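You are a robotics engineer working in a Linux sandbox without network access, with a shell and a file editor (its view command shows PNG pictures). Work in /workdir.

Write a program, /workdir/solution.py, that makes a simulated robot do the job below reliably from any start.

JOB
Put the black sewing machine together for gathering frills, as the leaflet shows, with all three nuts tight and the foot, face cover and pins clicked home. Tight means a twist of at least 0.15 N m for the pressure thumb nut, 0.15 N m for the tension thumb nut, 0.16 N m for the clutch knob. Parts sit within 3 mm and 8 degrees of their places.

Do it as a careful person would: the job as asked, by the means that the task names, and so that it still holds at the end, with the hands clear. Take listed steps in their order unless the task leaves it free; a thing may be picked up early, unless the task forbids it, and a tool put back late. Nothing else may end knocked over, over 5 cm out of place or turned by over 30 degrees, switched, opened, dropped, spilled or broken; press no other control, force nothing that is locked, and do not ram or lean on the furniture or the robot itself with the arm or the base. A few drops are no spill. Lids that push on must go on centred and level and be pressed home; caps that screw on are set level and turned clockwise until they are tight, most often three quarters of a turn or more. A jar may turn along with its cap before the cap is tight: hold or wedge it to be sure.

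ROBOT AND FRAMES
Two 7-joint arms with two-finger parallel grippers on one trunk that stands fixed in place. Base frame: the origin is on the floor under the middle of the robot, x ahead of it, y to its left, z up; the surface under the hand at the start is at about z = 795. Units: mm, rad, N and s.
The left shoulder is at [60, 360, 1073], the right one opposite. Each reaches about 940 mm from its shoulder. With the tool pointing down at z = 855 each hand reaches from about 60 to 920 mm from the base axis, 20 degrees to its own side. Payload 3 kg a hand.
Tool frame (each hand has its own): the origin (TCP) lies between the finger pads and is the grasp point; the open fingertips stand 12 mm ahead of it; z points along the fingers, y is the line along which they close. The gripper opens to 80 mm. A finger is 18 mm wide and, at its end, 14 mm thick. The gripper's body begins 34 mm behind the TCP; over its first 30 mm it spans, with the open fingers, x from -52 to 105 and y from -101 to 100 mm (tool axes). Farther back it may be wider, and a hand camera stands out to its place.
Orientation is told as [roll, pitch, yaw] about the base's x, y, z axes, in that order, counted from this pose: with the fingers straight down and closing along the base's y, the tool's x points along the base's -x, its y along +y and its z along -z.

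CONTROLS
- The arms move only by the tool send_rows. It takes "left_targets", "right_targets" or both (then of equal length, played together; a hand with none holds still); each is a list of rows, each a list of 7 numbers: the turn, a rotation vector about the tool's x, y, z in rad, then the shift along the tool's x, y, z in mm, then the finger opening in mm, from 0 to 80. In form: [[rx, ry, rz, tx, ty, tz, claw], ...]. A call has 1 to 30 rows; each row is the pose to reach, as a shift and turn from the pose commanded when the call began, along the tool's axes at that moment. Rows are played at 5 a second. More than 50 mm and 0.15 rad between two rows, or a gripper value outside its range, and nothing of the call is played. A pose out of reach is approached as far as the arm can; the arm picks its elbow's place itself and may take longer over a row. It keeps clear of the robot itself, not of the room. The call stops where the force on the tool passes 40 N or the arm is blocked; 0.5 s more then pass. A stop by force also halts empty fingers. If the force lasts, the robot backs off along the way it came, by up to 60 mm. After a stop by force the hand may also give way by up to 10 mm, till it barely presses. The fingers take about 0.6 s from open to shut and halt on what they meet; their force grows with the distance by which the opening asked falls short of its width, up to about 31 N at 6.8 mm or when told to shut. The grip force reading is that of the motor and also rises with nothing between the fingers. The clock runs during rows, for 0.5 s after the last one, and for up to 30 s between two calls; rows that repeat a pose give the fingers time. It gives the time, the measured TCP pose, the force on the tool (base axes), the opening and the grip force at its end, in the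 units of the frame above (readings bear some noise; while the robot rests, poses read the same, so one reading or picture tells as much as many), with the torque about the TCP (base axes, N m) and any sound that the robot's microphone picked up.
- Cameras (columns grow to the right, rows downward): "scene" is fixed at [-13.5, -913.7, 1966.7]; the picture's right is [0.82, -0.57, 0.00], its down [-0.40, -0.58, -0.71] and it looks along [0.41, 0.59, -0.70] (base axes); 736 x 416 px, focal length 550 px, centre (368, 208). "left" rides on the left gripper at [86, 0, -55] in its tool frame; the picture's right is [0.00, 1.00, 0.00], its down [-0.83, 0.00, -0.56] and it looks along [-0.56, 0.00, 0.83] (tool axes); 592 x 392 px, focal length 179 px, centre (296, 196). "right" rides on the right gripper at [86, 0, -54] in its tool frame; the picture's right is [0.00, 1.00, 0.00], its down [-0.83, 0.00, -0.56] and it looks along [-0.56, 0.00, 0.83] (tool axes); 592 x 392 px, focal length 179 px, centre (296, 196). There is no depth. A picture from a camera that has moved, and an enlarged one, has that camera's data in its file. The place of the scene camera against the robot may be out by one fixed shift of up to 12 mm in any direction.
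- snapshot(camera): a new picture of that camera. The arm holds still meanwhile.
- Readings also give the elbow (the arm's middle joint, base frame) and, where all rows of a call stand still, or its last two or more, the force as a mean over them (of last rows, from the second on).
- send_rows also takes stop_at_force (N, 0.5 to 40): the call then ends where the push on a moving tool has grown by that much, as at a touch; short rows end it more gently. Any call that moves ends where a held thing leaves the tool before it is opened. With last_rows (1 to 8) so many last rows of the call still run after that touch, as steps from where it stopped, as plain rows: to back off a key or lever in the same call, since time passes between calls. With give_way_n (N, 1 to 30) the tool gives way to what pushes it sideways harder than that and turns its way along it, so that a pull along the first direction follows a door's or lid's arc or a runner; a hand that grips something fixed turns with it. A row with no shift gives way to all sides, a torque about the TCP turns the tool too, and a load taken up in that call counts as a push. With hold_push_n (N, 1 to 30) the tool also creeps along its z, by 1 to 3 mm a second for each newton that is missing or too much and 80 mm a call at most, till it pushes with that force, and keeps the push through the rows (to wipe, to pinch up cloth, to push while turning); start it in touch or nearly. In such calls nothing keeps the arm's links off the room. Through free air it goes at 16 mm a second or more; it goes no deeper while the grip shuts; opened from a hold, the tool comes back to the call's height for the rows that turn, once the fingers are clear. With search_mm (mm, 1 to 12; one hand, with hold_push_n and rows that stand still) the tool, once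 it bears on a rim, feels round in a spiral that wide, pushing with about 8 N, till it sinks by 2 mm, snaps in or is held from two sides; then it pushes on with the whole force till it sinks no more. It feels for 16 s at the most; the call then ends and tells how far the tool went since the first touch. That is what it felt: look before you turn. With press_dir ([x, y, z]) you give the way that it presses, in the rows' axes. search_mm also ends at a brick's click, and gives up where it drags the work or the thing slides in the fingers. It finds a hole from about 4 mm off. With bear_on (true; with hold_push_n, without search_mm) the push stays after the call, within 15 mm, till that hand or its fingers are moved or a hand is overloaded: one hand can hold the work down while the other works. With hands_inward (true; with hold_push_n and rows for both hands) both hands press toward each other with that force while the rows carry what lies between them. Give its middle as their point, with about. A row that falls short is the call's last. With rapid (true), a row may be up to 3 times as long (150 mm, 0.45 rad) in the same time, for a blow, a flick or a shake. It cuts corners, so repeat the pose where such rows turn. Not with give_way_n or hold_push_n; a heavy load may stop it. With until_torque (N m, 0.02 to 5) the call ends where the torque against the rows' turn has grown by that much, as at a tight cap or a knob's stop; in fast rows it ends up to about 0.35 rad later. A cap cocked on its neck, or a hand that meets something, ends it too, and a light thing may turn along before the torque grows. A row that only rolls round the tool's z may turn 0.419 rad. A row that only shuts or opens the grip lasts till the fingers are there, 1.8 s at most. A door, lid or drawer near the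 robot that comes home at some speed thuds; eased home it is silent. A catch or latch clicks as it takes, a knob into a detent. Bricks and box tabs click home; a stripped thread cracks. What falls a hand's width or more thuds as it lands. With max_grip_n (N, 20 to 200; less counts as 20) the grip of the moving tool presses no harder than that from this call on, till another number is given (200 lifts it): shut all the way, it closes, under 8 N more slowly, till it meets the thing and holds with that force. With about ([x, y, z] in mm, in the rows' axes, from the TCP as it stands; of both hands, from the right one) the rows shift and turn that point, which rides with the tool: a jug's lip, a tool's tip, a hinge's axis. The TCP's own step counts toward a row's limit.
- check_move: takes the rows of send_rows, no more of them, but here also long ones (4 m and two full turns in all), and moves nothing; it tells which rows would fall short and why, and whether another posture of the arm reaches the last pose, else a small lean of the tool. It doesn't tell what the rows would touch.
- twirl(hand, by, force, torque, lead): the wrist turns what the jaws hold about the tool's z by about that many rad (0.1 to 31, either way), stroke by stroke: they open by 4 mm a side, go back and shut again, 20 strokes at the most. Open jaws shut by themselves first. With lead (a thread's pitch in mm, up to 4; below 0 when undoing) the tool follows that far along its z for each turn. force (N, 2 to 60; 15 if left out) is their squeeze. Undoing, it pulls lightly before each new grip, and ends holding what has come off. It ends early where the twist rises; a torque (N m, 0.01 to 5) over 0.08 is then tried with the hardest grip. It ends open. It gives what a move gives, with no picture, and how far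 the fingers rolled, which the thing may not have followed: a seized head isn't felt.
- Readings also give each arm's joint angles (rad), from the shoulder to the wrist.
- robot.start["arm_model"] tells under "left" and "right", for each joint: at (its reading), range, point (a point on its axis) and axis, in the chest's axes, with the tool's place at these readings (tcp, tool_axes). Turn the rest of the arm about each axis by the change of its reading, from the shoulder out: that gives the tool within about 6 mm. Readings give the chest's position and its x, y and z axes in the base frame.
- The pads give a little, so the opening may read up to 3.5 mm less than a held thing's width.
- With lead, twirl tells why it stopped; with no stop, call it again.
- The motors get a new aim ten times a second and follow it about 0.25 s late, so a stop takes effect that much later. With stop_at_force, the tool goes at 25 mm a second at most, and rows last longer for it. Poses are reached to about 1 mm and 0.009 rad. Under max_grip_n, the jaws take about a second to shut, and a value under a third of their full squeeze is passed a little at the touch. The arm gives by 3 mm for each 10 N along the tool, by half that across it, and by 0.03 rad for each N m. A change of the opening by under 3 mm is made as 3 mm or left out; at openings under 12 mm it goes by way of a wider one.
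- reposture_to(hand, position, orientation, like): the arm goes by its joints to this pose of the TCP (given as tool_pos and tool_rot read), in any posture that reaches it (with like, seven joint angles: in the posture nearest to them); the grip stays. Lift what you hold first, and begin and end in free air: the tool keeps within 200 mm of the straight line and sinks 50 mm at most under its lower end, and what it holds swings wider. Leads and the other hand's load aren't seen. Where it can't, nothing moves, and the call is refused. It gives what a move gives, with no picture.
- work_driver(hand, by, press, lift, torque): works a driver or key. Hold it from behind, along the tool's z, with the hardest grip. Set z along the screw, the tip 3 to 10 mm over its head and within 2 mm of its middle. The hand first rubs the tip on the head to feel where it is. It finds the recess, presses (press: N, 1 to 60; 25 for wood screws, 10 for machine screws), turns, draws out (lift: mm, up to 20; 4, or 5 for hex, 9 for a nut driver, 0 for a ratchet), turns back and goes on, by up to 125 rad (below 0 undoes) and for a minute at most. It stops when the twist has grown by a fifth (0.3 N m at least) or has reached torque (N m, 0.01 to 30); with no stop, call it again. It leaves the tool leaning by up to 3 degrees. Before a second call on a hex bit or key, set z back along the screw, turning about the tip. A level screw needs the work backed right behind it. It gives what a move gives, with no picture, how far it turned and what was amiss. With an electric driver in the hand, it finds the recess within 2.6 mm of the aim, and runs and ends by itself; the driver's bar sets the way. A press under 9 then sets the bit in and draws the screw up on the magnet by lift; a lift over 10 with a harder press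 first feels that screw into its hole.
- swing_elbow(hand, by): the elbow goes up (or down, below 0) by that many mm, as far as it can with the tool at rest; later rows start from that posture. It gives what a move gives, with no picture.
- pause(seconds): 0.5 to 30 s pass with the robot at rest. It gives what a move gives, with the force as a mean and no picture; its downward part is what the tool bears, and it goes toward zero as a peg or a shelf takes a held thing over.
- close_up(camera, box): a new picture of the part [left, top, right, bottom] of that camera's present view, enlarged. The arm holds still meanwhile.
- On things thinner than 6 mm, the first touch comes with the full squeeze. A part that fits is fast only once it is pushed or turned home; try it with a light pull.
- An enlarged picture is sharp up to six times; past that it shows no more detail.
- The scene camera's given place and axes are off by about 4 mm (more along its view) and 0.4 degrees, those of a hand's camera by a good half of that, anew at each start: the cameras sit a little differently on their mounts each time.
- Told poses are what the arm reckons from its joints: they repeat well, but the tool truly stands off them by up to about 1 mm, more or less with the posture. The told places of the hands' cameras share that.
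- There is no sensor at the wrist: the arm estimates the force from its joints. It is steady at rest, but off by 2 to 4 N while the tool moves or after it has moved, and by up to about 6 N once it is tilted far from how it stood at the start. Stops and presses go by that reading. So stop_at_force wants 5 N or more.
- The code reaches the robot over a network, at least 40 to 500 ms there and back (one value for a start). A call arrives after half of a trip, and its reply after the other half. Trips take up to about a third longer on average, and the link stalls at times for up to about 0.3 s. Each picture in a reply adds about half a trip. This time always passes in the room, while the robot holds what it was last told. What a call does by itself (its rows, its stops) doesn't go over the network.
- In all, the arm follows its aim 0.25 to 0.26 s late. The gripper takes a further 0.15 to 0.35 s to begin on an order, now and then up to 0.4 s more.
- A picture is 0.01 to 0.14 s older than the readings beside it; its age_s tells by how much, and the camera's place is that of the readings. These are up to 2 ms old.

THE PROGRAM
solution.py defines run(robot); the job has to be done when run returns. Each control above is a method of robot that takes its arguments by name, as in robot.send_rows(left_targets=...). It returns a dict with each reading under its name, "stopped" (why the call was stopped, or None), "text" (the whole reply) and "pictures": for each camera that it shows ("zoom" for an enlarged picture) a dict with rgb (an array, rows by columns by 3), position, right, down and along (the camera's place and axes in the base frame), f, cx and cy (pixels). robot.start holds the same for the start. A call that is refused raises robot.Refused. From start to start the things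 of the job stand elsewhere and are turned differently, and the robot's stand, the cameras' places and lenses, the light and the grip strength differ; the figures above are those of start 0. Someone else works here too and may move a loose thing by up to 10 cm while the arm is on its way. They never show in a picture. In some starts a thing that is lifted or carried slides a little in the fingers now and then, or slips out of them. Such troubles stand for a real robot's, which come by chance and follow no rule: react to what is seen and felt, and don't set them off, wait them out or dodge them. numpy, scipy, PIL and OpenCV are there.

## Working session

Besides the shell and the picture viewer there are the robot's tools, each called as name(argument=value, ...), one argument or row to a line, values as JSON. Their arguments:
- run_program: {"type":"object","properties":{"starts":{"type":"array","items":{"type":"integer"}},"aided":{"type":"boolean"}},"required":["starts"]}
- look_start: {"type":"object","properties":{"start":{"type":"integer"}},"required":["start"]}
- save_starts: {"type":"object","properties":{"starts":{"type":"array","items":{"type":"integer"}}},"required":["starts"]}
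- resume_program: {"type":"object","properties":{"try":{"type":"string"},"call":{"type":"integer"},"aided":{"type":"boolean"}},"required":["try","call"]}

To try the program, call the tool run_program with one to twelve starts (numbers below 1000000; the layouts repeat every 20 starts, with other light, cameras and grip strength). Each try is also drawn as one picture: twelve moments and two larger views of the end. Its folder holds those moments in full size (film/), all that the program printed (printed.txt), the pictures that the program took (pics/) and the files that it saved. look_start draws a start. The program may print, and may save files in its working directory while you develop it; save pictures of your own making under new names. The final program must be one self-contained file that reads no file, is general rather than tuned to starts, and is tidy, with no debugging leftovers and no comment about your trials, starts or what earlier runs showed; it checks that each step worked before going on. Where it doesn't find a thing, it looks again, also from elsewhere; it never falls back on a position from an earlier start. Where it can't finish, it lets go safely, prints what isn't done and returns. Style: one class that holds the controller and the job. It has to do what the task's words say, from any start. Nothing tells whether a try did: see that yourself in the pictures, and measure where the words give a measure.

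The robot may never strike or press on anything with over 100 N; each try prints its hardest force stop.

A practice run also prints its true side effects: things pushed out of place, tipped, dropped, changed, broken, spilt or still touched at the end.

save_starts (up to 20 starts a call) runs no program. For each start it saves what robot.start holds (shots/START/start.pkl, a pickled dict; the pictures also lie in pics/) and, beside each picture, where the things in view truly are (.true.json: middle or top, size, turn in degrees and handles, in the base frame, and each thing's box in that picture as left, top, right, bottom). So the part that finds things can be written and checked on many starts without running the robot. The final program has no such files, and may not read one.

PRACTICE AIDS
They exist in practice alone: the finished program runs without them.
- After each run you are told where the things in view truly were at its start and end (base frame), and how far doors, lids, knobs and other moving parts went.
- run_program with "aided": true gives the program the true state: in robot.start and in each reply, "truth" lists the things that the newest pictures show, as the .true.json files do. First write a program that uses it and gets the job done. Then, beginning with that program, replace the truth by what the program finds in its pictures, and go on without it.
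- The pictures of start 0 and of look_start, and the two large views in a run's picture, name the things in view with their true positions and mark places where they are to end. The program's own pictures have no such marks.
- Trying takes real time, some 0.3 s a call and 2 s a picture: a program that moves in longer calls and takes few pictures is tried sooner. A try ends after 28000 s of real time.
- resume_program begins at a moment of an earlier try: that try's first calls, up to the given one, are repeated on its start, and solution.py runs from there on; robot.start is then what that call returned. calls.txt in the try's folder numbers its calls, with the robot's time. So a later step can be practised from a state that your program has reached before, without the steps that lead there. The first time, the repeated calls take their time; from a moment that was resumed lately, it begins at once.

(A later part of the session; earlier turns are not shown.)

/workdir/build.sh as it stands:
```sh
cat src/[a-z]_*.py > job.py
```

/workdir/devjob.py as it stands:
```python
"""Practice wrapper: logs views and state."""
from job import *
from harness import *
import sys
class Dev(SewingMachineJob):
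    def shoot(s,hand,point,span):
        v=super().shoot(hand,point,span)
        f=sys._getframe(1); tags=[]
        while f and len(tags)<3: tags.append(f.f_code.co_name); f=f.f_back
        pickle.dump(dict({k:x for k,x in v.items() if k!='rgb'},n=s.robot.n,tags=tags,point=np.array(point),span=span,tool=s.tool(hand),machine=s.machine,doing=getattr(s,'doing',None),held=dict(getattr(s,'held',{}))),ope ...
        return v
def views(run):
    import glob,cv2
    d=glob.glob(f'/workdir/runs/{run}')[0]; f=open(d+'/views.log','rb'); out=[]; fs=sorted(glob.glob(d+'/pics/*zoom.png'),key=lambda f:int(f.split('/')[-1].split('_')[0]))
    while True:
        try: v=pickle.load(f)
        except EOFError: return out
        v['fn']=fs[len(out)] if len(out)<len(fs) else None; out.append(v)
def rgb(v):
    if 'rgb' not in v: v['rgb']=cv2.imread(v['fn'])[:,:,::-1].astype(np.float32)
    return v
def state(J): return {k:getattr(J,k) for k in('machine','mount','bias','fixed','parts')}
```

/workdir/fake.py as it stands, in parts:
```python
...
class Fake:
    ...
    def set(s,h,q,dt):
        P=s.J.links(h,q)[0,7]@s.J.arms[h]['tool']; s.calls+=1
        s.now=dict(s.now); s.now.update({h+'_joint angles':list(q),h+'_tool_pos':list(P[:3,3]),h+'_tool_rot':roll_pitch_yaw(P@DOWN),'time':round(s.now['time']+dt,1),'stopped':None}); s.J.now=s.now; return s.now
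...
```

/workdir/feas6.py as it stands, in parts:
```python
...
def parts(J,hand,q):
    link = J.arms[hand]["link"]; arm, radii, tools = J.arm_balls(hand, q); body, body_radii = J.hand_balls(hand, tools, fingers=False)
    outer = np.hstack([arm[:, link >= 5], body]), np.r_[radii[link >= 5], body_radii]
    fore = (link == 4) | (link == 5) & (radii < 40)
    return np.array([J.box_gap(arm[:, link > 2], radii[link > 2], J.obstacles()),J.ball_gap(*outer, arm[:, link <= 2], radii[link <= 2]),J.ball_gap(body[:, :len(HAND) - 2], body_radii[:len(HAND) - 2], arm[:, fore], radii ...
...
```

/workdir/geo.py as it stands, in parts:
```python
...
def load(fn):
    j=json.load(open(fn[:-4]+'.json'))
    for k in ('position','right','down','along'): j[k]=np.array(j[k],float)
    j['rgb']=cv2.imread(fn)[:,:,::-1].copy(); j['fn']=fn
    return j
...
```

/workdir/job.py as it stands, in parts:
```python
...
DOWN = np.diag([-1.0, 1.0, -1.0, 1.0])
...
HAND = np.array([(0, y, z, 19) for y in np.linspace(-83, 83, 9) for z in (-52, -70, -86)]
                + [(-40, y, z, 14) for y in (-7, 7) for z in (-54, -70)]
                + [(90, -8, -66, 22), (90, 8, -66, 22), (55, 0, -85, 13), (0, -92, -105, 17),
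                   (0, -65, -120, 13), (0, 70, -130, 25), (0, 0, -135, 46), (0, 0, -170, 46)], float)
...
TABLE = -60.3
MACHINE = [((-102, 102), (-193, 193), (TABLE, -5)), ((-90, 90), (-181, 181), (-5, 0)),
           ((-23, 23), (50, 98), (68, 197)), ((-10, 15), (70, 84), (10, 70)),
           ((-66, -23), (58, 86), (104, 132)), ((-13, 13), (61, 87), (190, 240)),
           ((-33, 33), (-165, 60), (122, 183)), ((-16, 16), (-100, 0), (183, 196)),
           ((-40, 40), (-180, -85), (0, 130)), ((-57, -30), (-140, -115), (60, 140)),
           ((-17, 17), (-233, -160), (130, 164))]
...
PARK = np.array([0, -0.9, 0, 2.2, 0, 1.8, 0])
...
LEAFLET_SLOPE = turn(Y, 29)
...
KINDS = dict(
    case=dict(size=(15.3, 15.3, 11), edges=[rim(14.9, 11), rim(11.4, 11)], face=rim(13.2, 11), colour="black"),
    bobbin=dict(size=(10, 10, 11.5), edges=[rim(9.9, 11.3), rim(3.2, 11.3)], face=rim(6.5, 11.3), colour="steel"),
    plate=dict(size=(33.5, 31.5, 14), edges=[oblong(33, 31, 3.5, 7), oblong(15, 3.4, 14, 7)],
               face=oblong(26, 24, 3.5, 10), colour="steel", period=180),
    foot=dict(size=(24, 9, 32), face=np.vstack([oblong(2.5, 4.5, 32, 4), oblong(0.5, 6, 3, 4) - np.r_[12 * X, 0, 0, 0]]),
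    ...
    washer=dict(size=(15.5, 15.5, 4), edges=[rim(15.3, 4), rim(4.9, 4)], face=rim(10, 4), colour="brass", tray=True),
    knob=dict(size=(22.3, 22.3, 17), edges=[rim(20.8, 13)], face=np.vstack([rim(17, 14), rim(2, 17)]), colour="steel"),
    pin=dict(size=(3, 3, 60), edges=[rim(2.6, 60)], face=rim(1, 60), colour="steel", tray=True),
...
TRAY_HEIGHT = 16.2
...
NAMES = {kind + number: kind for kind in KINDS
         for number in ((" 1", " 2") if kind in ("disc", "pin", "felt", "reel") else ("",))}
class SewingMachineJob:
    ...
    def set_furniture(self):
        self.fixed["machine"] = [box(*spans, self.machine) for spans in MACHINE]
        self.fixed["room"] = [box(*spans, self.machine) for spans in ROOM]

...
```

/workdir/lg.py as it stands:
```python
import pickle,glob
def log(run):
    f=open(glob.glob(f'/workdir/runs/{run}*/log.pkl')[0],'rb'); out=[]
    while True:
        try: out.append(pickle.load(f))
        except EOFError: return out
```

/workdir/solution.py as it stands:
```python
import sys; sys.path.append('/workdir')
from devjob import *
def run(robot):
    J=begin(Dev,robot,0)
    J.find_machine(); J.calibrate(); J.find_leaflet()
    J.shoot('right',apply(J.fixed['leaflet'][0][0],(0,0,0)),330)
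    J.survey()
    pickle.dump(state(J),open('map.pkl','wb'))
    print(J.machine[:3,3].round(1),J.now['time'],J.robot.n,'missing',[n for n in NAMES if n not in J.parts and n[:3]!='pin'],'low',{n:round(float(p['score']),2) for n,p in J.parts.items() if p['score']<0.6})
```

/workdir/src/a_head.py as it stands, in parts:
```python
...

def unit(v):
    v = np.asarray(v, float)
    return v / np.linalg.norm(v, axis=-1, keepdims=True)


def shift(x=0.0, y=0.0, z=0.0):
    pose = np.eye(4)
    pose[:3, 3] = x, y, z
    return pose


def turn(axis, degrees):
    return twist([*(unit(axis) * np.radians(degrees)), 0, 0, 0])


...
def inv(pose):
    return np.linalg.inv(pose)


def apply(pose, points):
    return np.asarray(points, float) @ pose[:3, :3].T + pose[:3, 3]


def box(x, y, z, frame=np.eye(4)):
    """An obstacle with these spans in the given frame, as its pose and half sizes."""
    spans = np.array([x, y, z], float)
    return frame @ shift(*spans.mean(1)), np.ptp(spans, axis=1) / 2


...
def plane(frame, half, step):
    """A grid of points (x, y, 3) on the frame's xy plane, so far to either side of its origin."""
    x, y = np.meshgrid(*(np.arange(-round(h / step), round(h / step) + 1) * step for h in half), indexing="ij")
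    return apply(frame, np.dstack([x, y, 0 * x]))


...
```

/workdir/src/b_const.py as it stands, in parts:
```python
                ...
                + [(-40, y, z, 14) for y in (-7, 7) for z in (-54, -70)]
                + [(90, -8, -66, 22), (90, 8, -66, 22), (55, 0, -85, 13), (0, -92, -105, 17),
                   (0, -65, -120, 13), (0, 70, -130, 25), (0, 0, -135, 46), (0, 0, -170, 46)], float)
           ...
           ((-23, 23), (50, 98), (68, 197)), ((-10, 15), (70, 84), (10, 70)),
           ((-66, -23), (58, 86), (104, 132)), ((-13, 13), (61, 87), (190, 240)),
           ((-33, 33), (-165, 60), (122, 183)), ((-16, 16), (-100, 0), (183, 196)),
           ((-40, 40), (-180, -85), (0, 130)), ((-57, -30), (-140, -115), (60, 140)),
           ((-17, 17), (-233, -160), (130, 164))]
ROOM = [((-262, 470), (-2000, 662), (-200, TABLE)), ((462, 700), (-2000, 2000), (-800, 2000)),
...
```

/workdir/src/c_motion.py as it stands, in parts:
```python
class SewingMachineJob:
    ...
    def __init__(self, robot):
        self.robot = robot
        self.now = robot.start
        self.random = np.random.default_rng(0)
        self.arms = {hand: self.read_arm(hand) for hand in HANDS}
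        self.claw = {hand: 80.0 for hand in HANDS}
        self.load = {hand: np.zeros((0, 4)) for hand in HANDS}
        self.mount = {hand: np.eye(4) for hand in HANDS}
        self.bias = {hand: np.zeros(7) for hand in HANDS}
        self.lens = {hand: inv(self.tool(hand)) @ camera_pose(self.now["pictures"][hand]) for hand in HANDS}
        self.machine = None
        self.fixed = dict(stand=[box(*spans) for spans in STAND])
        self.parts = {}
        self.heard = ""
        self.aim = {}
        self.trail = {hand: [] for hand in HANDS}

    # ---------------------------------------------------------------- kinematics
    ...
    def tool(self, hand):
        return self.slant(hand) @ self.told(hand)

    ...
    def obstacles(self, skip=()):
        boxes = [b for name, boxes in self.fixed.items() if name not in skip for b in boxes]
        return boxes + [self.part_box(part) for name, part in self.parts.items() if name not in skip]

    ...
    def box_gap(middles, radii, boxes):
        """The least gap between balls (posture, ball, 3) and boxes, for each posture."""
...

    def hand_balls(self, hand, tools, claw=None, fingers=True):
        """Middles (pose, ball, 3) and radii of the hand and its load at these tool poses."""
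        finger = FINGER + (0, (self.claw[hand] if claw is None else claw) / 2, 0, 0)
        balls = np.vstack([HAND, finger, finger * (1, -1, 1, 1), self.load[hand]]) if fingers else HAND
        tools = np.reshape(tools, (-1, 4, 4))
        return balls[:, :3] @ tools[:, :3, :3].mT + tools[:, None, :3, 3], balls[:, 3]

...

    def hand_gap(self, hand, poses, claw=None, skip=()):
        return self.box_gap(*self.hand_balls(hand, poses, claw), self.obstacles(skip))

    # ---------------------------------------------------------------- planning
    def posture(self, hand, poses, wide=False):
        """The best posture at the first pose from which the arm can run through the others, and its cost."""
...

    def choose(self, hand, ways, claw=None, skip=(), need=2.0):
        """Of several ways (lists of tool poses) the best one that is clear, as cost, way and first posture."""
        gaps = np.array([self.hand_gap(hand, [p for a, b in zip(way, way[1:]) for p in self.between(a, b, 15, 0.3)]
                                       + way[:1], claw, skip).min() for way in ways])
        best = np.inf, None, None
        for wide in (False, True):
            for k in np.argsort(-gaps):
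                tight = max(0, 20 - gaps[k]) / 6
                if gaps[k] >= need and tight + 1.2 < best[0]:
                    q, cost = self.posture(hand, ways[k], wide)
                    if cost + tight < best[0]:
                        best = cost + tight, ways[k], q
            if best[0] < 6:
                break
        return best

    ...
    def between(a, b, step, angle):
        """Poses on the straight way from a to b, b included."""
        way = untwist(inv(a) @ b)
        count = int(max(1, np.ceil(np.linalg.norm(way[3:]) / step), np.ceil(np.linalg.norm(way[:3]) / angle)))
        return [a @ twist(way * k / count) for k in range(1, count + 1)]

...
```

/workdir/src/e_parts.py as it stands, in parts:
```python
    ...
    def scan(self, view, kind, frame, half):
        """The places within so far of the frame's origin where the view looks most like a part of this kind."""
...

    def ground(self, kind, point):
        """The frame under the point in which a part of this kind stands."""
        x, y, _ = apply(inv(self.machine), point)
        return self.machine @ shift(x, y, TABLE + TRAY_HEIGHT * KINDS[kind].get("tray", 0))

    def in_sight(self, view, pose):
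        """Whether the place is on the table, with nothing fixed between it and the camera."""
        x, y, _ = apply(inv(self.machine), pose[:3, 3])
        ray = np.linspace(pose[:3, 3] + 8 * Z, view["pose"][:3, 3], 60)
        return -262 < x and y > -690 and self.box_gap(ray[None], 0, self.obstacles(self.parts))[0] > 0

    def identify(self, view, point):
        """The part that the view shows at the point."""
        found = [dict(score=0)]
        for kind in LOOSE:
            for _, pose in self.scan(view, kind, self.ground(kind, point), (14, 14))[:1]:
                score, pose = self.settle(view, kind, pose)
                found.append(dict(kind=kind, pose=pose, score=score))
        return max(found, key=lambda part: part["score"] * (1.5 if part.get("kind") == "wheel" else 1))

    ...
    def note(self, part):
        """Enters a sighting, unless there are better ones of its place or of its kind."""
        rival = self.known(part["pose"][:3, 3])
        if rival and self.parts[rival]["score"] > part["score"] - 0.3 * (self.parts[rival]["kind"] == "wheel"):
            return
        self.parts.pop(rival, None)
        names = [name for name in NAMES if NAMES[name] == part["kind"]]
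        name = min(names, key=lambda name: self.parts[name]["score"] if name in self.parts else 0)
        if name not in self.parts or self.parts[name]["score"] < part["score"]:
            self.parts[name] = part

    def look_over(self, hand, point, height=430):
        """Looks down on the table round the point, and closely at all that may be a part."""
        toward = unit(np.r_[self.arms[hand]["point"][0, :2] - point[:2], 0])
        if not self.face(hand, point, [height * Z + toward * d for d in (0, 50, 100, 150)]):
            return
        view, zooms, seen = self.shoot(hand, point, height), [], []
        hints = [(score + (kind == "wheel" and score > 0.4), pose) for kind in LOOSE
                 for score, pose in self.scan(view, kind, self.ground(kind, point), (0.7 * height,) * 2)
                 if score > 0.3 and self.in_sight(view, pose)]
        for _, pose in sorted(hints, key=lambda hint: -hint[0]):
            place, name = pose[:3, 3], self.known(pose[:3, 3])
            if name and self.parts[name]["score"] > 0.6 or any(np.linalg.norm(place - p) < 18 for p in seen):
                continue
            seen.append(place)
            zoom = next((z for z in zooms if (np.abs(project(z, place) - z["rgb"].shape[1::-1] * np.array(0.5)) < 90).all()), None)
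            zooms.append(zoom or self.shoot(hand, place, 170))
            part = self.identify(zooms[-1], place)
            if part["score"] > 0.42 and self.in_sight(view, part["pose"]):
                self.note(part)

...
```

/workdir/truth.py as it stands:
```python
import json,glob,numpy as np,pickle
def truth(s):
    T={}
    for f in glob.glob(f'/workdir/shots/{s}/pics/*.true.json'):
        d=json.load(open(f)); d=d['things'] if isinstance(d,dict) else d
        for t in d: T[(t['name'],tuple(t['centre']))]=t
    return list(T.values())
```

```bash
cd /workdir; sed -i 's/edges=\[rim(20.8, 13)\]/edges=[rim(20.5, 14.2)]/' src/b_kinds.py; python3 - <<'E'
from lg import log
from job import *
np.set_printoptions(precision=2,suppress=True,linewidth=190)
for run,a in (('016_start20',106),('016_start60',43)):
  for n,name,kw,r in log(run):
    if a<=n<=a+7:
        R=Rotation.from_euler('xyz',r['right_tool_rot']).as_matrix()@DOWN[:3,:3]
        print(n,name,np.array(r['right_tool_pos'])-(539.65,70.3,800.3),'z',R[:,2].round(3),'x',R[:,0],'q',np.array(r['right_joint angles']),r['right_opening'],r['right_moment'],r.get("right joints allow a turn about the tool's z of"))
import pickle
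print(pickle.load(open('shots/0/start.pkl','rb'))['arm_model']['right']['range'])
E
grep -n "twirl" -B12 -A12 runs/016_start60/solution.py | sed -n 1,60p | cut -c1-220
```

```text
106 send_rows [-72.25  73.1  117.9 ] z [1. 0. 0.] x [-0.  0.  1.] q [ 0.71  0.65  0.49  2.06 -2.11  1.58 -0.56] 25.7 [-0.25, 0.09, 0.35] [3.142, -3.142]
107 send_rows [-71.85  73.1  117.8 ] z [ 1. -0. -0.] x [0. 0. 1.] q [ 0.71  0.65  0.49  2.06 -2.11  1.58 -0.56] 25.7 [-0.28, 0.18, 0.23] [3.142, -3.142]
108 twirl [-67.95  73.1  117.7 ] z [ 1.    0.   -0.01] x [-0.01 -0.32 -0.95] q [ 0.29  0.9   0.94  2.09 -2.4   1.83  2.08] 40.8 [-0.12, -0.01, 0.14] None
110 twirl [-66.35  72.7  117.5 ] z [ 1.    0.01 -0.  ] x [ 0.01 -0.51 -0.86] q [ 0.82  0.62  0.35  2.05 -2.08  1.51  2.08] 40.8 [-0.15, -0.08, 0.19] None
112 send_rows [-116.15   73.    117.5 ] z [ 1.    0.01 -0.  ] x [ 0.   -0.51 -0.86] q [ 0.78  0.61  0.5   2.13 -2.04  1.62  2.08] 40.8 [-0.08, 0.01, 0.19] [0.0, -5.76]
44 send_rows [   0.35 -240.4   145.8 ] z [-0.  1. -0.] x [-0. -0. -1.] q [-0.19  0.4   0.16  2.29  1.5   1.54 -2.68] 40.9 [-0.38, -0.26, 0.24] [4.712, -0.873]
45 send_rows [   0.35 -240.4   145.8 ] z [-0.01  1.   -0.  ] x [-0. -0. -1.] q [-0.19  0.4   0.16  2.29  1.5   1.54 -2.68] 40.9 [-0.38, -0.27, 0.35] [4.712, -0.873]
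46 twirl [   0.45 -236.5   145.3 ] z [0.   1.   0.01] x [-0.04 -0.01  1.  ] q [-0.25  0.41  0.23  2.29  1.5   1.51  0.41] 63.0 [-0.42, -0.18, -0.01] None
48 twirl [   0.25 -232.9   146.2 ] z [-0.01  1.    0.01] x [0.93 0.   0.38] q [-0.26  0.41  0.24  2.29  1.49  1.51  1.64] 62.3 [-0.31, -0.18, 0.21] None
50 send_rows [  -0.25 -282.7   146.6 ] z [-0.01  1.    0.01] x [0.92 0.   0.38] q [-0.32  0.41  0.19  2.27  1.41  1.58  1.65] 62.3 [-0.36, -0.09, 0.13] [0.349, -5.236]
[[-2.86234, 2.86234], [-1.72788, 1.72788], [-2.86234, 2.86234], [0.10472, 3.03687], [-2.86234, 2.86234], [-0.57596, 3.12414], [-3.64774, 2.07694]]
1-import sys; sys.path.insert(0,'/workdir')
2-from mech import *
3-def run(robot):
4-  J=begin(Mech,robot,1); J.setup(); h='left'; M=J.machine; k=int(os.getcwd().split('start')[-1])
5-  J.park('right'); Mp=lambda *p:apply(M,p)
6-  def screw(h,at,size,n=3):
7-    for i in range(n):
8:        r=J.call('twirl',hand=h,by=18.8,force=15,torque=0.25,lead=1.0); print(J.depth(h),r['text'].split('\n')[-4:]); J.zoom(h,at,size)
9-        if r['stopped'] or r['fingers rolled']<18: break
10-    J.claw[h]=J.now[h+'_opening']; J.load[h]=np.zeros((0,4)); J.move(h,shift(*(J.axis*50))@J.tool(h)); J.zoom(h,at,size)
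11-  if k==0:
12-    J.put('foot',shift(358.3,219.3,740)@turn(Z,-38))
13-    spot=shift(-76,172,0)@turn(Z,-10)
14-    G=J.grasp(16,0); J.pick(h,'foot',G,14,angles=(0,)); J.bring(h,spot,G,[0],50)
15-    J.move(h,J.at(8)); J.down(h,-3); J.release(h,12)
16-    P=M@spot; h='right'; J.park('left'); J.grip(h,26)
17-    th=52
18-    G=shift(-12,0,22)@turn(Y,-th)@DOWN; F=turn(Y,-th)@DOWN@shift(9,47.2,-12)
19-    c,way,q=J.choose(h,[[P@shift(-30,0,30)@G,P@G,M@shift(-60,77.3,0)@G,M@shift(-10,77.3,0)@G,M@shift(-3,77.3,22)@F]],need=-100); print(c,q,J.box_gap(*J.hand_balls(h,way,fingers=False),J.obstacles()))
20-    J.travel(h,q)
```

```bash
cd /workdir; cat >> src/a_head.py <<'E'


def grasp(tip, lean=0):
    """The tool's pose in a part's frame, with the fingertips so high and the hand leaning to -x."""
    return shift(0, 0, tip) @ turn(Y, -lean) @ DOWN @ shift(0, 0, -12)
E
cat > src/b_steps.py <<'E'

# The leaflet's steps. seat: the part's pose in the machine, which it enters along its own -z.
# rolls: how it may be turned there. grasps, width: how it is held. meets: how far before its seat
# it comes to the hole or stud. ends: how far before its seat it is let go, pressed or screwed.
FRONT, LEFT, RIGHT = turn(Y, -90), turn(X, -90) @ turn(Z, 90), turn(X, 90) @ turn(Z, 90)
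ALL_ROUND = range(0, 360, 30)
TENSION_STUD, PRESSURE_STUD, SHAFT = shift(0, 72.3, 117.7) @ FRONT, shift(0, 74, 0), shift(0, 0, 147.2) @ RIGHT
SOCKETS = shift(0, -17, 0), shift(0, -83.5, 0)
STEPS = {
    "case": dict(seat=shift(0, 138, -19.8), rolls=(-135, -120), grasps=[grasp(7, 20)], width=30, meets=7, play=5),
    "bobbin": dict(seat=shift(0, 138, -18.3), rolls=(-100, -90), grasps=[grasp(8, 15)], width=19, meets=9.5, play=6),
    "plate": dict(seat=shift(0, 138.7, -4.3), rolls=(-90,), grasps=[grasp(7.5, 15)], width=7, meets=4.3),
    "foot": dict(seat=shift(2, 77.6, 0), rolls=(0,), width=13.5, meets=9, lift=grasp(16),
                 grasps=[shift(-12, 0, 22) @ turn(Y, -lean) @ DOWN for lean in (60, 58)]),
    "cover": dict(seat=shift(0, 93, 133) @ LEFT, rolls=(0, 180), width=17.5, meets=8, click=True,
                  grasps=[turn(Z, angle) @ grasp(8) for angle in range(0, 180, 30)]),
    "disc 1": dict(seat=TENSION_STUD @ shift(z=30.5), grasps=[grasp(-1)], width=25.5, meets=34),
    "disc 2": dict(seat=TENSION_STUD @ shift(z=34.5), grasps=[grasp(-1)], width=25.5, meets=30),
    "short_spring": dict(seat=TENSION_STUD @ shift(z=38.5), grasps=[grasp(2)], width=15.5, meets=26),
    "tension_nut": dict(seat=TENSION_STUD @ shift(z=50.5), grasps=[grasp(3)], width=25.7, meets=14, ends=6.5, screw=True),
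    "long_spring": dict(seat=PRESSURE_STUD @ shift(z=203), grasps=[grasp(6)], width=13, meets=34),
    "pressure_nut": dict(seat=PRESSURE_STUD @ shift(z=222), grasps=[grasp(4)], width=23.5, meets=15, ends=7, screw=True),
    "wheel": dict(seat=SHAFT @ shift(z=185), grasps=[grasp(18.5)], width=33, meets=28),
    "washer": dict(seat=SHAFT @ shift(z=213), grasps=[grasp(0.5)], width=30.5, meets=19),
    "knob": dict(seat=SHAFT @ shift(z=217), grasps=[grasp(3)], width=41.5, meets=15, ends=8.4, screw=True),
    "pin 1": dict(seat=SOCKETS[0] @ shift(z=183), grasps=[grasp(42)], width=5.2, meets=12, click=True),
    "pin 2": dict(seat=SOCKETS[1] @ shift(z=183), grasps=[grasp(42)], width=5.2, meets=12, click=True),
    "felt 1": dict(seat=SOCKETS[0] @ shift(z=195), grasps=[grasp(-1)], width=28, meets=48, ends=8),
    "felt 2": dict(seat=SOCKETS[1] @ shift(z=195), grasps=[grasp(-1)], width=28, meets=48, ends=8),
    "reel 1": dict(seat=SOCKETS[0] @ shift(z=199), grasps=[grasp(24)], width=30.5, meets=44),
    "reel 2": dict(seat=SOCKETS[1] @ shift(z=199), grasps=[grasp(24)], width=30.5, meets=44)}
HOVER = 80
# Where the foot can be stood on the bed to be taken anew from the front.
BED_SPOTS = [shift(-76, 172, 0) @ turn(Z, -10), shift(-78, -35, 0), shift(-74, 0, 0) @ turn(Z, 15),
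             shift(-76, -20, 0) @ turn(Z, -15), shift(-76, 160, 0) @ turn(Z, -25)]
E
python3 - <<'E'
s=open('src/c_motion.py').read()
s=s.replace('''    def hand_gap(self, hand, poses, claw=None, skip=()):
        return self.box_gap(*self.hand_balls(hand, poses, claw), self.obstacles(skip))
''','''    def hand_gap(self, hand, way, claw=None, skip=()):
        """How close the hand comes to anything on its way; its fingers may touch the things to skip."""
        poses = way[:1] + [p for a, b in zip(way, way[1:]) for p in self.between(a, b, 15, 0.3)]
        fingers = self.box_gap(*self.hand_balls(hand, poses, claw, load=False), self.obstacles(skip))
        return min(fingers.min(), self.box_gap(*self.hand_balls(hand, poses, fingers=False), self.obstacles()).min())
''')
s=s.replace('''claw=None, fingers=True):''','''claw=None, fingers=True, load=True):''')
s=s.replace('''        balls = np.vstack([HAND, finger, finger * (1, -1, 1, 1), self.load[hand]]) if fingers else HAND''','''        balls = np.vstack([HAND] + [finger, finger * (1, -1, 1, 1)] * fingers + [self.load[hand]] * (fingers and load))''')
s=s.replace('''        gaps = np.array([self.hand_gap(hand, [p for a, b in zip(way, way[1:]) for p in self.between(a, b, 15, 0.3)]
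                                       + way[:1], claw, skip).min() for way in ways])
''','''        wrists = np.array([apply(pose, (0, 0, -215)) for pose in ways[0]])
        if np.linalg.norm(wrists - self.arms[hand]["point"][0], axis=1).max() > 900:
            return np.inf, None, None
        gaps = np.array([self.hand_gap(hand, way, claw, skip) for way in ways])
''')
s=s.replace('''        self.parts = {}
''','''        self.parts = {}
        self.tray = None
        self.held = {}
        self.done = []
''')
open('src/c_motion.py','w').write(s)
s=open('src/e_parts.py').read()
a=s.index('    def ground'); b=s.index('    def in_sight')
s=s[:a]+'''    def ground(self, kind, point, bed=True):
        """The frame under the point in which a part of this kind would stand."""
        x, y, _ = apply(inv(self.machine), point)
        on_tray = self.tray is None or (np.abs(apply(inv(self.tray), point)[:2]) < (95, 57)).all()
        if bed and abs(x) < 89 and abs(y) < 180:
            return self.machine @ shift(x, y, 0)
        return self.machine @ shift(x, y, TABLE + TRAY_HEIGHT * (on_tray and "tray" in KINDS[kind]))

'''+s[b:]
s=s.replace("self.scan(view, kind, self.ground(kind, point), (0.7 * height,) * 2)","self.scan(view, kind, self.ground(kind, point, False), (0.7 * height,) * 2)")
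s=s.replace("for _, pose in self.scan(view, kind, self.ground(kind, point), (14, 14))[:1]:","for _, pose in self.scan(view, kind, self.ground(kind, point, False), (14, 14))[:1]:")
s=s.replace("self.box_gap(ray[None], 0, self.obstacles(self.parts))[0] > 0",'self.box_gap(ray[None], 0, self.obstacles([*self.parts, "tray"]))[0] > 0')
s=s.replace('''        names = [name for name in NAMES if NAMES[name] == part["kind"]]
        name = min(names, key=lambda name: self.parts[name]["score"] if name in self.parts else 0)
        if name not in self.parts or self.parts[name]["score"] < part["score"]:
''','''        names = [name for name in NAMES if NAMES[name] == part["kind"] and name not in self.done]
        name = min(names, key=lambda name: self.parts[name]["score"] if name in self.parts else 0, default=None)
        if name and (name not in self.parts or self.parts[name]["score"] < part["score"]):
''')
s+='''        self.place_tray()

    def place_tray(self):
        """Places the tray, and the pins that stand in it, by the felts and the washer."""
        if not all(name in self.parts for name in ("felt 1", "felt 2")):
            return
        a, b = (self.parts[name]["pose"][:3, 3] for name in ("felt 1", "felt 2"))
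        if abs(np.linalg.norm(a - b) - 55) > 4:
            return
        ahead = self.parts["washer"]["pose"][:3, 3] - a if self.tray is None and "washer" in self.parts else None
        ahead = -Y if ahead is None and self.tray is None else self.tray[:3, 0] if ahead is None else ahead
        x, y, _ = (a - b) * np.sign((a - b) @ ahead)
        self.tray = shift(*(a + b) / 2) @ turn(Z, np.degrees(np.arctan2(y, x))) @ shift(37.5, -30, 0)
        self.fixed["tray"] = [box((-95, 95), (-57, 57), (-TRAY_HEIGHT, -6), self.tray)]
        for name, x in (("pin 1", 35), ("pin 2", 71)):
            if name not in self.done:
                self.parts[name] = dict(kind="pin", pose=self.tray @ shift(x, 30, 0), score=1)
'''
open('src/e_parts.py','w').write(s)
E
cat > src/f_plan.py <<'E'

    # ---------------------------------------------------------------- choosing how to carry a part

    def open_width(self, name):
        return min(80.0, STEPS[name]["width"] + 14)

    def plan_pick(self, hand, name, hold, pose):
        """How the hand gets this hold on the part if it stands at the pose: cost, way and posture."""
        turns = range(0, 360, KINDS[NAMES[name]].get("period", 30))
        back = shift(z=HOVER) if hold[2, 2] < -0.8 else pose @ shift(-45, 0, 45) @ inv(pose)
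        ways = [[back @ pose @ turn(Z, angle) @ hold, pose @ turn(Z, angle) @ hold] for angle in turns]
        on_bed = pose[2, 3] > self.machine[2, 3] - 5
        return self.choose(hand, ways, self.open_width(name), [name, "room", "tray"] + ["machine"] * bool(on_bed))

    def plan_fit(self, hand, name, hold, skip=()):
        """How the hand takes the part to its seat with this hold: cost, way and posture."""
        step = STEPS[name]
        seat, ways = self.machine @ step["seat"], []
        for roll in step.get("rolls", ALL_ROUND):
            home = seat @ turn(Z, roll) @ hold
            if name == "foot":
                ways.append([seat @ shift(-70, 0, 25) @ hold, seat @ shift(-45, 0, 2) @ hold, seat @ shift(-7, 0, 0) @ hold])
            else:
                stroke = [home @ turn(Z, angle) for angle in (85, 170)] * step.get("screw", False)
                ways.append([shift(*seat[:3, 2] * (step["meets"] + 45)) @ home, home, *stroke])
        return self.choose(hand, ways, step["width"] + 6, ["machine", name, *self.done, *skip], need=0)

    def free_spots(self, name):
        """Places on the table where the part has room, the middle between the arms first."""
        places = plane(self.machine @ shift(0, -60, TABLE), (225, 500), 25).reshape(-1, 3)
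        radius = np.hypot(*KINDS[NAMES[name]]["size"][:2])
        room = self.box_gap(places[:, None] + 5 * Z, radius, self.obstacles([name, "room"]))
        cost = np.linalg.norm(places[:, :2] - (430, 0), axis=1) + 6 * np.maximum(0, 70 - room)
        cost[(room < 25) | (apply(inv(self.machine), places)[:, 0] < radius - 240)] = np.inf
        spots = []
        for k in np.argsort(cost)[:np.isfinite(cost).sum()]:
            if len(spots) < 10 and all(np.linalg.norm(places[k] - spot) > 60 for spot in spots):
                spots.append(places[k])
        return [shift(*spot) for spot in spots]

    def plan(self, name):
        """The hand and hold that take the part on, and the spot where it is to be handed over, if it must be."""
        step, pose = STEPS[name], self.parts[name]["pose"]
        holds = [(hand, hold) for hand in HANDS for hold in step["grasps"]]
        fits = [self.plan_fit(hand, name, hold)[0] + self.doubt[hand] for hand, hold in holds]
        takers = [(fits[k], *holds[k]) for k in np.argsort(fits) if np.isfinite(fits[k])]
        if not takers:
            raise RuntimeError(f"no arm reaches the seat of the {name}")
        direct = [(cost + self.plan_pick(hand, name, hold, pose)[0], hand, hold, None) for cost, hand, hold in takers]
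        best = min(direct, key=lambda option: option[0])
        if best[0] < takers[0][0] + 7:
            return best[1:]
        givers = [(self.plan_pick(hand, name, hold, pose)[0] + self.doubt[hand], hand, hold)
                  for hand in HANDS for hold in ([step["lift"]] if "lift" in step else step["grasps"])]
        cost, giver, lift = min(givers, key=lambda option: option[0])
        spots = [self.machine @ spot for spot in BED_SPOTS] if name == "foot" else [
            spot @ turn(Z, yaw) for spot in self.free_spots(name)
            for yaw in (range(0, 180, 45) if "period" in KINDS[NAMES[name]] else (0,))]
        for spot in spots if np.isfinite(cost) else ():
            there = self.plan_pick(giver, name, lift, spot)[0]
            if np.isfinite(there):
                onward = min(fit + self.plan_pick(hand, name, hold, spot)[0] for fit, hand, hold in takers[:3])
                best = min(best, (cost + there + onward, giver, lift, spot), key=lambda option: option[0])
                if there + onward < takers[0][0] + 7:
                    break
        if not np.isfinite(best[0]):
            raise RuntimeError(f"no arm can take the {name} to its seat")
        return best[1:]
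E
sh build.sh
cat > t_plan.py <<'E'
"""Offline planning test on all layouts."""
from devjob import *
from fake import Fake
from truth import truth
import glob,sys
NM={'bobbin case':'case','wound bobbin':'bobbin','bobbin cover plate':'plate','gathering foot':'foot','face cover':'cover','tension disc':'disc','short spring':'short_spring','tension thumb nut':'tension_nut','long spring':'long_spring','pressure thumb nut':'pressure_nut','spoked hand wheel':'wheel','clutch washer':'washer','spool felt':'felt','cotton reel':'reel'}
M=pickle.load(open('M.pkl','rb')); M[8]=(489.5,420.8,0); M[9]=(440,-30,0)
def world(k,cls=SewingMachineJob):
    F=Fake(k); J=cls(F); J.doubt=dict(left=0,right=0)
    for h in HANDS: J.now=F.set(h,PARK,0)
    maps=[f for f in sorted(glob.glob('runs/*/map.pkl')) if int(f.split('start')[1].split('/')[0])%20==k]
    if maps: J.__dict__.update(pickle.load(open(maps[-1],'rb'))); J.set_furniture()
    else:
        J.machine=shift(M[k][0],M[k][1],800.3); J.set_furniture(); p=J.machine@shift(190,-400,TABLE)
        J.fixed['leaflet']=[box((0, 40), (-216, 216), (0, 308), p @ LEAFLET_SLOPE),box((130, 300), (-216, 216), (0, 200), p)]
        for t in truth(k):
            kind=NM[t['name']]; P=shift(*t['centre'][:2],t['foot_top_z'][0])@turn(Z,t['yaw'])
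            if kind=='foot': P=P@turn(Z,90)@shift(8.3,0,0)
            J.note(dict(kind=kind,pose=P,score=1))
    J.place_tray(); return J
if __name__=='__main__':
  for k in map(int,sys.argv[1:]):
    J=world(k); out=[]; t=time.time()
    for n in STEPS:
        if n in J.parts:
          try:
            h,hold,spot=J.plan(n); s=h[0]
            if spot is not None:
                J.parts[n]['pose']=spot; h,hold,sp2=J.plan(n); s+='>'+h[0]+('!!' if sp2 is not None else '')
            out.append(f"{n[:4]}:{s}{J.plan_fit(h,n,hold)[0]:.0f}")
          except RuntimeError as e: out.append(f'**{e}**')
        J.done.append(n); J.parts[n]=dict(kind=NAMES[n],pose=J.machine@STEPS[n]['seat'],score=9)
    print(k,J.machine[:2,3].round(),' '.join(out),round(time.time()-t),flush=True)
E
timeout 550 python3 t_plan.py 0 4 5 8
```

```text
0 [541.  70.] case:l3 bobb:l4 plat:l4 **no arm reaches the seat of the foot** cove:l1 disc:l4 disc:l3 shor:r1 tens:r1 **no arm can take the long_spring to its seat** **no arm can take the pressure_nut to its seat** whee:r2 wash:l>r1 knob:r1 pin :l1 pin :l0 **no arm reaches the seat of the felt 1** **no arm reaches the seat of the felt 2** reel:r1 reel:r0 13
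4 [640. -29.] case:l3 bobb:l4 plat:l4 **no arm reaches the seat of the foot** cove:l1 disc:l3 disc:l2 **no arm can take the short_spring to its seat** tens:r1 long:r2 **no arm can take the pressure_nut to its seat** whee:r2 wash:l>r1 knob:r1 pin :l1 pin :l1 **no arm reaches the seat of the felt 1** **no arm reaches the seat of the felt 2** reel:r1 **no arm can take the reel 2 to its seat** 7
5 [589. -79.] case:l3 bobb:l4 **no arm can take the plate to its seat** **no arm reaches the seat of the foot** cove:l1 disc:l3 disc:l2 shor:r1 tens:r1 long:r2 pres:l1 whee:r2 wash:l>r1 knob:r1 pin :l1 pin :l1 **no arm reaches the seat of the felt 1** **no arm reaches the seat of the felt 2** reel:r0 reel:r0 14
8 [490. 421.] case:l6 bobb:l5 plat:l5 **no arm reaches the seat of the foot** cove:l1 disc:l7 disc:l6 shor:l5 long:l1 **no arm can take the pressure_nut to its seat** whee:l2 wash:l1 pin :l0 pin :l0 **no arm reaches the seat of the felt 1** **no arm reaches the seat of the felt 2** reel:l0 reel:l0 15
```

```bash
cd /workdir; sed -i 's/            home = seat @ turn(Z, roll) @ hold$/            home = seat @ shift(z=step.get("ends", 0)) @ turn(Z, roll) @ hold/' src/f_plan.py; sh build.sh; cat > t_p2.py <<'E'
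from t_plan import *
for k,n in ((0,'long_spring'),(0,'pressure_nut'),(4,'short_spring'),(4,'pressure_nut'),(4,'reel 2'),(5,'plate'),(8,'pressure_nut')):
    J=world(k); P=J.parts[n]['pose']; hold=STEPS[n]['grasps'][0]; print(k,n,apply(inv(J.machine),P[:3,3]))
    ways=[[shift(z=HOVER)@P@turn(Z,a)@hold,P@turn(Z,a)@hold] for a in range(0,360,KINDS[NAMES[n]].get('period',30))]
    print('  gap',np.array([J.hand_gap('left',w,J.open_width(n),[n,'room','tray']) for w in ways]).round())
    for h in HANDS: print('  ',h,np.array([J.posture(h,w)[1] for w in ways]).round(1))
J=world(0); seat=J.machine@STEPS['foot']['seat']
for hold in STEPS['foot']['grasps']:
    for x in (-45,-20,-12,-7):
        m,r=J.hand_balls('left',seat@shift(x,0,0)@hold,fingers=False); g=np.array([[J.box_gap(m[:,i:i+1],r[i:i+1],[b])[0] for b in J.fixed['machine']] for i in range(len(r))]); i,j=np.unravel_index(g.argmin(),g.shape); print(x,g.min().round(1),HAND[i],MACHINE[j])
E
python3 t_p2.py; cat feas6.py | cut -c1-200
```

```text
0 long_spring [138.13 102.82 -60.3 ]
  gap [ 2. -7. -9. -9. -9. -7.  0. -7. -9. -9. -9. -7.]
   left [inf inf inf inf inf inf inf inf inf inf inf inf]
   right [inf inf inf inf inf inf inf inf inf inf inf inf]
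0 pressure_nut [  23.22 -262.54  -60.3 ]
  gap [-19. -30. -16. -16. -16. -16. -26. -21. -16. -29. -21. -16.]
   left [inf inf inf inf inf inf inf inf inf inf inf inf]
   right [inf inf inf inf inf inf inf inf inf inf inf inf]
4 short_spring [-123.19   58.73  -60.3 ]
  gap [ -6. -13. -17. -22. -17. -13. -18. -13. -17. -26. -17. -13.]
   left [3.5 3.6 3.6 4.  3.7 3.6 3.6 3.6 3.5 3.5 3.5 3.5]
   right [3.6 3.6 3.6 3.6 3.6 3.6 3.6 3.7 3.7 4.1 3.7 3.6]
4 pressure_nut [151.62 116.9  -60.3 ]
  gap [ -0.  -4. -11. -11. -11.  -4.   4.  -4. -11. -11. -11.  -4.]
   left [inf inf inf inf inf inf inf inf inf inf inf inf]
   right [inf inf inf inf inf inf inf inf inf inf inf inf]
4 reel 2 [  49.01 -249.99  -60.3 ]
  gap [-16. -28. -31. -10. -10. -10. -10. -28. -31. -21. -34. -24.]
   left [inf inf inf inf inf inf inf inf inf inf inf inf]
   right [inf inf inf inf inf inf inf inf inf inf inf inf]
5 plate [215.22  62.25 -60.3 ]
  gap [13. 19.]
   left [inf inf]
   right [inf inf]
8 pressure_nut [  75.5 -220.8  -60.3]
  gap [-35. -13. -10. -18. -17. -35. -19. -25. -45. -18. -17. -32.]
   left [inf inf inf inf inf inf inf inf inf inf inf inf]
   right [inf inf inf inf inf inf inf inf inf inf inf inf]
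-45 11.7 [-40.   7. -54.  14.] ((-66, -23), (58, 86), (104, 132))
-20 -0.8 [-40.  -7. -70.  14.] ((-66, -23), (58, 86), (104, 132))
-12 -1.6 [-40.  -7. -70.  14.] ((-66, -23), (58, 86), (104, 132))
-7 -4.8 [ 90.  -8. -66.  22.] ((-102, 102), (-193, 193), (-60.3, -5))
-45 9.7 [-40.   7. -54.  14.] ((-66, -23), (58, 86), (104, 132))
-20 -2.8 [-40.  -7. -70.  14.] ((-66, -23), (58, 86), (104, 132))
-12 -3.0 [-40.  -7. -70.  14.] ((-66, -23), (58, 86), (104, 132))
-7 -3.3 [ 90.  -8. -66.  22.] ((-102, 102), (-193, 193), (-60.3, -5))
from feas import *
def parts(J,hand,q):
    link = J.arms[hand]["link"]; arm, radii, tools = J.arm_balls(hand, q); body, body_radii = J.hand_balls(hand, tools, fingers=False)
    outer = np.hstack([arm[:, link >= 5], body]), np.r_[radii[link >= 5], body_radii]
    fore = (link == 4) | (link == 5) & (radii < 40)
    return np.array([J.box_gap(arm[:, link > 2], radii[link > 2], J.obstacles()),J.ball_gap(*outer, arm[:, link <= 2], radii[link <= 2]),J.ball_gap(body[:, :len(HAND) - 2], body_radii[:len(HAND) - 2],
s=8
for h in HANDS:
  for th in (60,56,52,48):
    J=mk(s); park(J,h); lo,hi=J.arms[h]['limits'].copy()
    G=shift(-12,0,22)@turn(Y,-th)@DOWN
    J.arms[h]['limits']=J.arms[h]['limits']+np.array([[-.45],[.45]])
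    q,good=J.solve(h,J.machine@shift(-5,77.3,0)@G,J.random.uniform(lo,hi,(1500,7)),60); q=q[good]
    if not len(q): print(h,th,'none'); continue
    room=np.minimum(q-lo,hi-q).min(1); g=parts(J,h,q)
    sc=np.minimum(room*100,g.min(1)); print(h,th,len(q))
    for k in np.argsort(-sc)[[0,1,5,20]]: print('   ',q[k],room[k].round(2),g[k].round(0))
```

```bash
cd /workdir; python3 - <<'E'
s=open('src/b_const.py').read()
s=s.replace('''                + [(90, -8, -66, 22), (90, 8, -66, 22), (55, 0, -85, 13), (0, -92, -105, 17),''','''                + [(x, y, z, 15) for x, z in ((93.4, -63.9), (86.6, -68.1)) for y in (-14, 0, 14)]
                + [(55, 0, -85, 13), (0, -92, -105, 17),''')
s=s.replace("((-66, -23), (58, 86), (104, 132)), ((-13, 13), (61, 87), (190, 240)),","((-31, -23), (58, 86), (104, 132)), ((-65, -23), (68, 77), (113, 122)),\n           ((-13, 13), (61, 87), (190, 204)), ((-5, 5), (69, 79), (190, 238)),")
s=s.replace("((-17, 17), (-233, -160), (130, 164))]","((-17, 17), (-186, -160), (130, 164)), ((-8, 8), (-233, -160), (139, 155))]")
open('src/b_const.py','w').write(s)
s=open('src/c_motion.py').read()
a=s.index('        wrists = np.array'); b=s.index('        best = np.inf, None, None')
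s=s[:a]+'''        gaps = np.array([self.hand_gap(hand, way, claw, skip) if self.in_reach(hand, way) else -np.inf for way in ways])
'''+s[b:]
s=s.replace('''    def choose(self''','''    def in_reach(self, hand, poses):
        """Whether the stretched arm is long enough for all these poses of the tool."""
        x, y, z = np.transpose([apply(inv(pose), self.arms[hand]["point"][0]) for pose in poses])
        return np.hypot(np.hypot(x, y) - 88, z + 210).max() < 716

    def choose(self''')
open('src/c_motion.py','w').write(s)
s=open('src/f_plan.py').read()
a=s.index('    def plan(self, name)')
s=s[:a]+'''    def lifts(self, name):
        """Holds that serve to take the part elsewhere, in groups from the upright to the most leaning."""
        tip = KINDS[NAMES[name]]["tip"]
        groups = [[grasp(tip)]]
        for lean in (15, 30, 45):
            low = tip + 9 * np.sin(np.radians(lean)) * (tip < 9)
            groups.append([grasp(low, side * lean) for side in (1, -1) if side * lean < 40])
        if name == "cover":
            return [[turn(Z, angle) @ hold for hold in group for angle in range(0, 180, 30)] for group in groups]
        if name in ("plate", "foot"):
            groups += [[shift(z=tip) @ turn(X, side) @ shift(z=-tip) @ hold for hold in group for side in (-10, 10)]
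                       for group in groups]
        return groups

    def plan(self, name):
        """The hand and hold that take the part on, and the spot where it is to be taken anew, if it must be."""
        pose = self.parts[name]["pose"]
        takers = [(self.plan_fit(hand, name, hold)[0] + self.doubt[hand], hand, hold)
                  for hand in HANDS for hold in STEPS[name]["grasps"]]
        takers = sorted((taker for taker in takers if np.isfinite(taker[0])), key=cheapest)
        if not takers:
            raise RuntimeError(f"no arm reaches the seat of the {name}")
        fair = takers[0][0] + 7
        best = min(((cost + self.plan_pick(hand, name, hold, pose)[0], hand, hold, None)
                    for cost, hand, hold in takers), key=cheapest)
        if best[0] < fair:
            return best[1:]
        givers = []
        for k, group in enumerate(self.lifts(name)):
            givers += [(self.plan_pick(hand, name, hold, pose)[0] + self.doubt[hand] + k / 2, hand, hold)
                       for hand in HANDS for hold in group]
            if min(givers, key=cheapest)[0] < 7:
                break
        spots = [self.machine @ spot for spot in BED_SPOTS] * (name == "foot") + [
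            spot @ turn(Z, yaw) for spot in self.free_spots(name)
            for yaw in range(0, KINDS[NAMES[name]].get("period", 1), 45)]
        for cost, giver, lift in sorted(givers, key=cheapest)[:2]:
            for spot in spots if cost < best[0] - takers[0][0] else ():
                there = self.plan_pick(giver, name, lift, spot)[0]
                if np.isfinite(there):
                    onward = min(fit + self.plan_pick(hand, name, hold, spot)[0] for fit, hand, hold in takers[:4])
                    best = min(best, (cost + there / 2 + onward, giver, lift, spot), key=cheapest)
                    if there / 2 + onward < fair:
                        return best[1:]
        if not np.isfinite(best[0]):
            raise RuntimeError(f"no arm can take the {name} to its seat")
        return best[1:]
'''
open('src/f_plan.py','w').write(s)
s=open('src/a_head.py').read()
s=s.replace('''def unit(v):''','''def cheapest(option):
    return option[0]


def unit(v):''')
open('src/a_head.py','w').write(s)
s=open('src/b_kinds.py').read()
import re
for k,t in dict(case=2,bobbin=2,plate=5.5,foot=16,cover=8,disc=0.5,short_spring=2,tension_nut=2,long_spring=5,pressure_nut=3,wheel=18.5,washer=0.5,knob=2,pin=42,felt=0.5,reel=24).items():
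    s=re.sub(r'(\n    %s=dict\()'%k,r'\1tip=%s, '%t,s)
open('src/b_kinds.py','w').write(s)
s=open('src/b_steps.py').read()
s=s.replace(" lift=grasp(16),","")
open('src/b_steps.py','w').write(s)
s=open('t_plan.py').read()
s=s.replace("s=h[0]\n","s=h[0]+('%d'%np.degrees(np.arccos(-hold[2,2])) if spot is not None else '')\n").replace("""{J.plan_fit(h,n,hold)[0]:.0f}")""","""{J.plan_fit(h,n,hold)[0]:.0f}") if '>' in s or J.plan_fit(h,n,hold)[0]>5 else 0""")
open('t_plan.py','w').write(s)
E
sh build.sh; export OMP_NUM_THREADS=1 OPENBLAS_NUM_THREADS=1; (timeout 560 python3 t_plan.py 0 1 2 3 4 5 6 7 8 9 > o1.txt 2>&1 &  timeout 560 python3 t_plan.py 10 11 12 13 14 15 16 17 18 19 > o2.txt 2>&1; wait); cat o1.txt o2.txt
```

```text
0 [541.  70.] **no arm can take the foot to its seat** long:l15>l1 pres:r15>l0 wash:l0>r1 27
1 [489. 123.] plat:l29>l4 **no arm can take the foot to its seat** disc:l0>r4 disc:l0>r4 wash:l0>r1 reel:r29>l0 39
2 [539. 169.] **no arm can take the foot to its seat** disc:l0>r5 disc:l0>r5 long:r15>l1 wash:l0>r1 36
3 [639. -80.] **no arm can take the bobbin to its seat** **no arm reaches the seat of the foot** wash:l0>r1 pin :l0>r1 felt:l0>r3 **no arm can take the reel 1 to its seat** 13
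4 [640. -29.] **no arm reaches the seat of the foot** shor:l15>r1 **no arm can take the pressure_nut to its seat** wash:l0>r1 reel:r15>r0 14
5 [589. -79.] plat:l45>l4 foot:l6 wash:l0>r1 13
6 [541.  24.] **no arm reaches the seat of the foot** shor:l15>r1 pres:r15>l0 wash:l0>r1 32
7 [ 538. -129.] foot:l0>r!!inf pres:l15>l1 reel:r15>r0 26
8 [490. 421.] case:l6 **no arm reaches the seat of the foot** disc:l7 disc:l6 shor:l5 pres:r15>l0 22
9 [440. -30.] **no arm can take the foot to its seat** shor:r15>l1 34
10 [440.  70.] **no arm can take the foot to its seat** disc:l0>r3 disc:l0>r2 wash:l0>r1 55
11 [538. 269.] **no arm reaches the seat of the foot** **no arm reaches the seat of the disc 1** **no arm reaches the seat of the disc 2** **no arm reaches the seat of the short_spring** wash:l0>r1 reel:r29>l0 21
12 [441. -33.] plat:r6 **no arm reaches the seat of the foot** shor:r15>l1 long:r15>l1 pres:r15>l0 **no arm can take the reel 1 to its seat** 25
13 [486. 121.] **no arm can take the foot to its seat** disc:l0>r4 disc:l0>r4 tens:r15>r3 wash:l0>r1 47
14 [487.  23.] **no arm reaches the seat of the foot** shor:r15>r1 long:r15>l1 pres:r15>l0 wash:l0>r1 **no arm can take the reel 1 to its seat** 32
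15 [443.  69.] **no arm can take the foot to its seat** disc:l0>r3 disc:l0>r2 wash:l0>r1 72
16 [636.  71.] **no arm reaches the seat of the foot** wash:l0>r1 8
17 [591. 217.] disc:l5 long:r15>l1 wash:l0>r1 reel:r0>l0 16
18 [640. -27.] **no arm reaches the seat of the foot** shor:r29>l1 **no arm can take the long_spring to its seat** pres:r15>l1 wash:l0>r1 12
19 [638.  67.] **no arm can take the pressure_nut to its seat** wash:l0>r1 **no arm can take the reel 1 to its seat** 12
```

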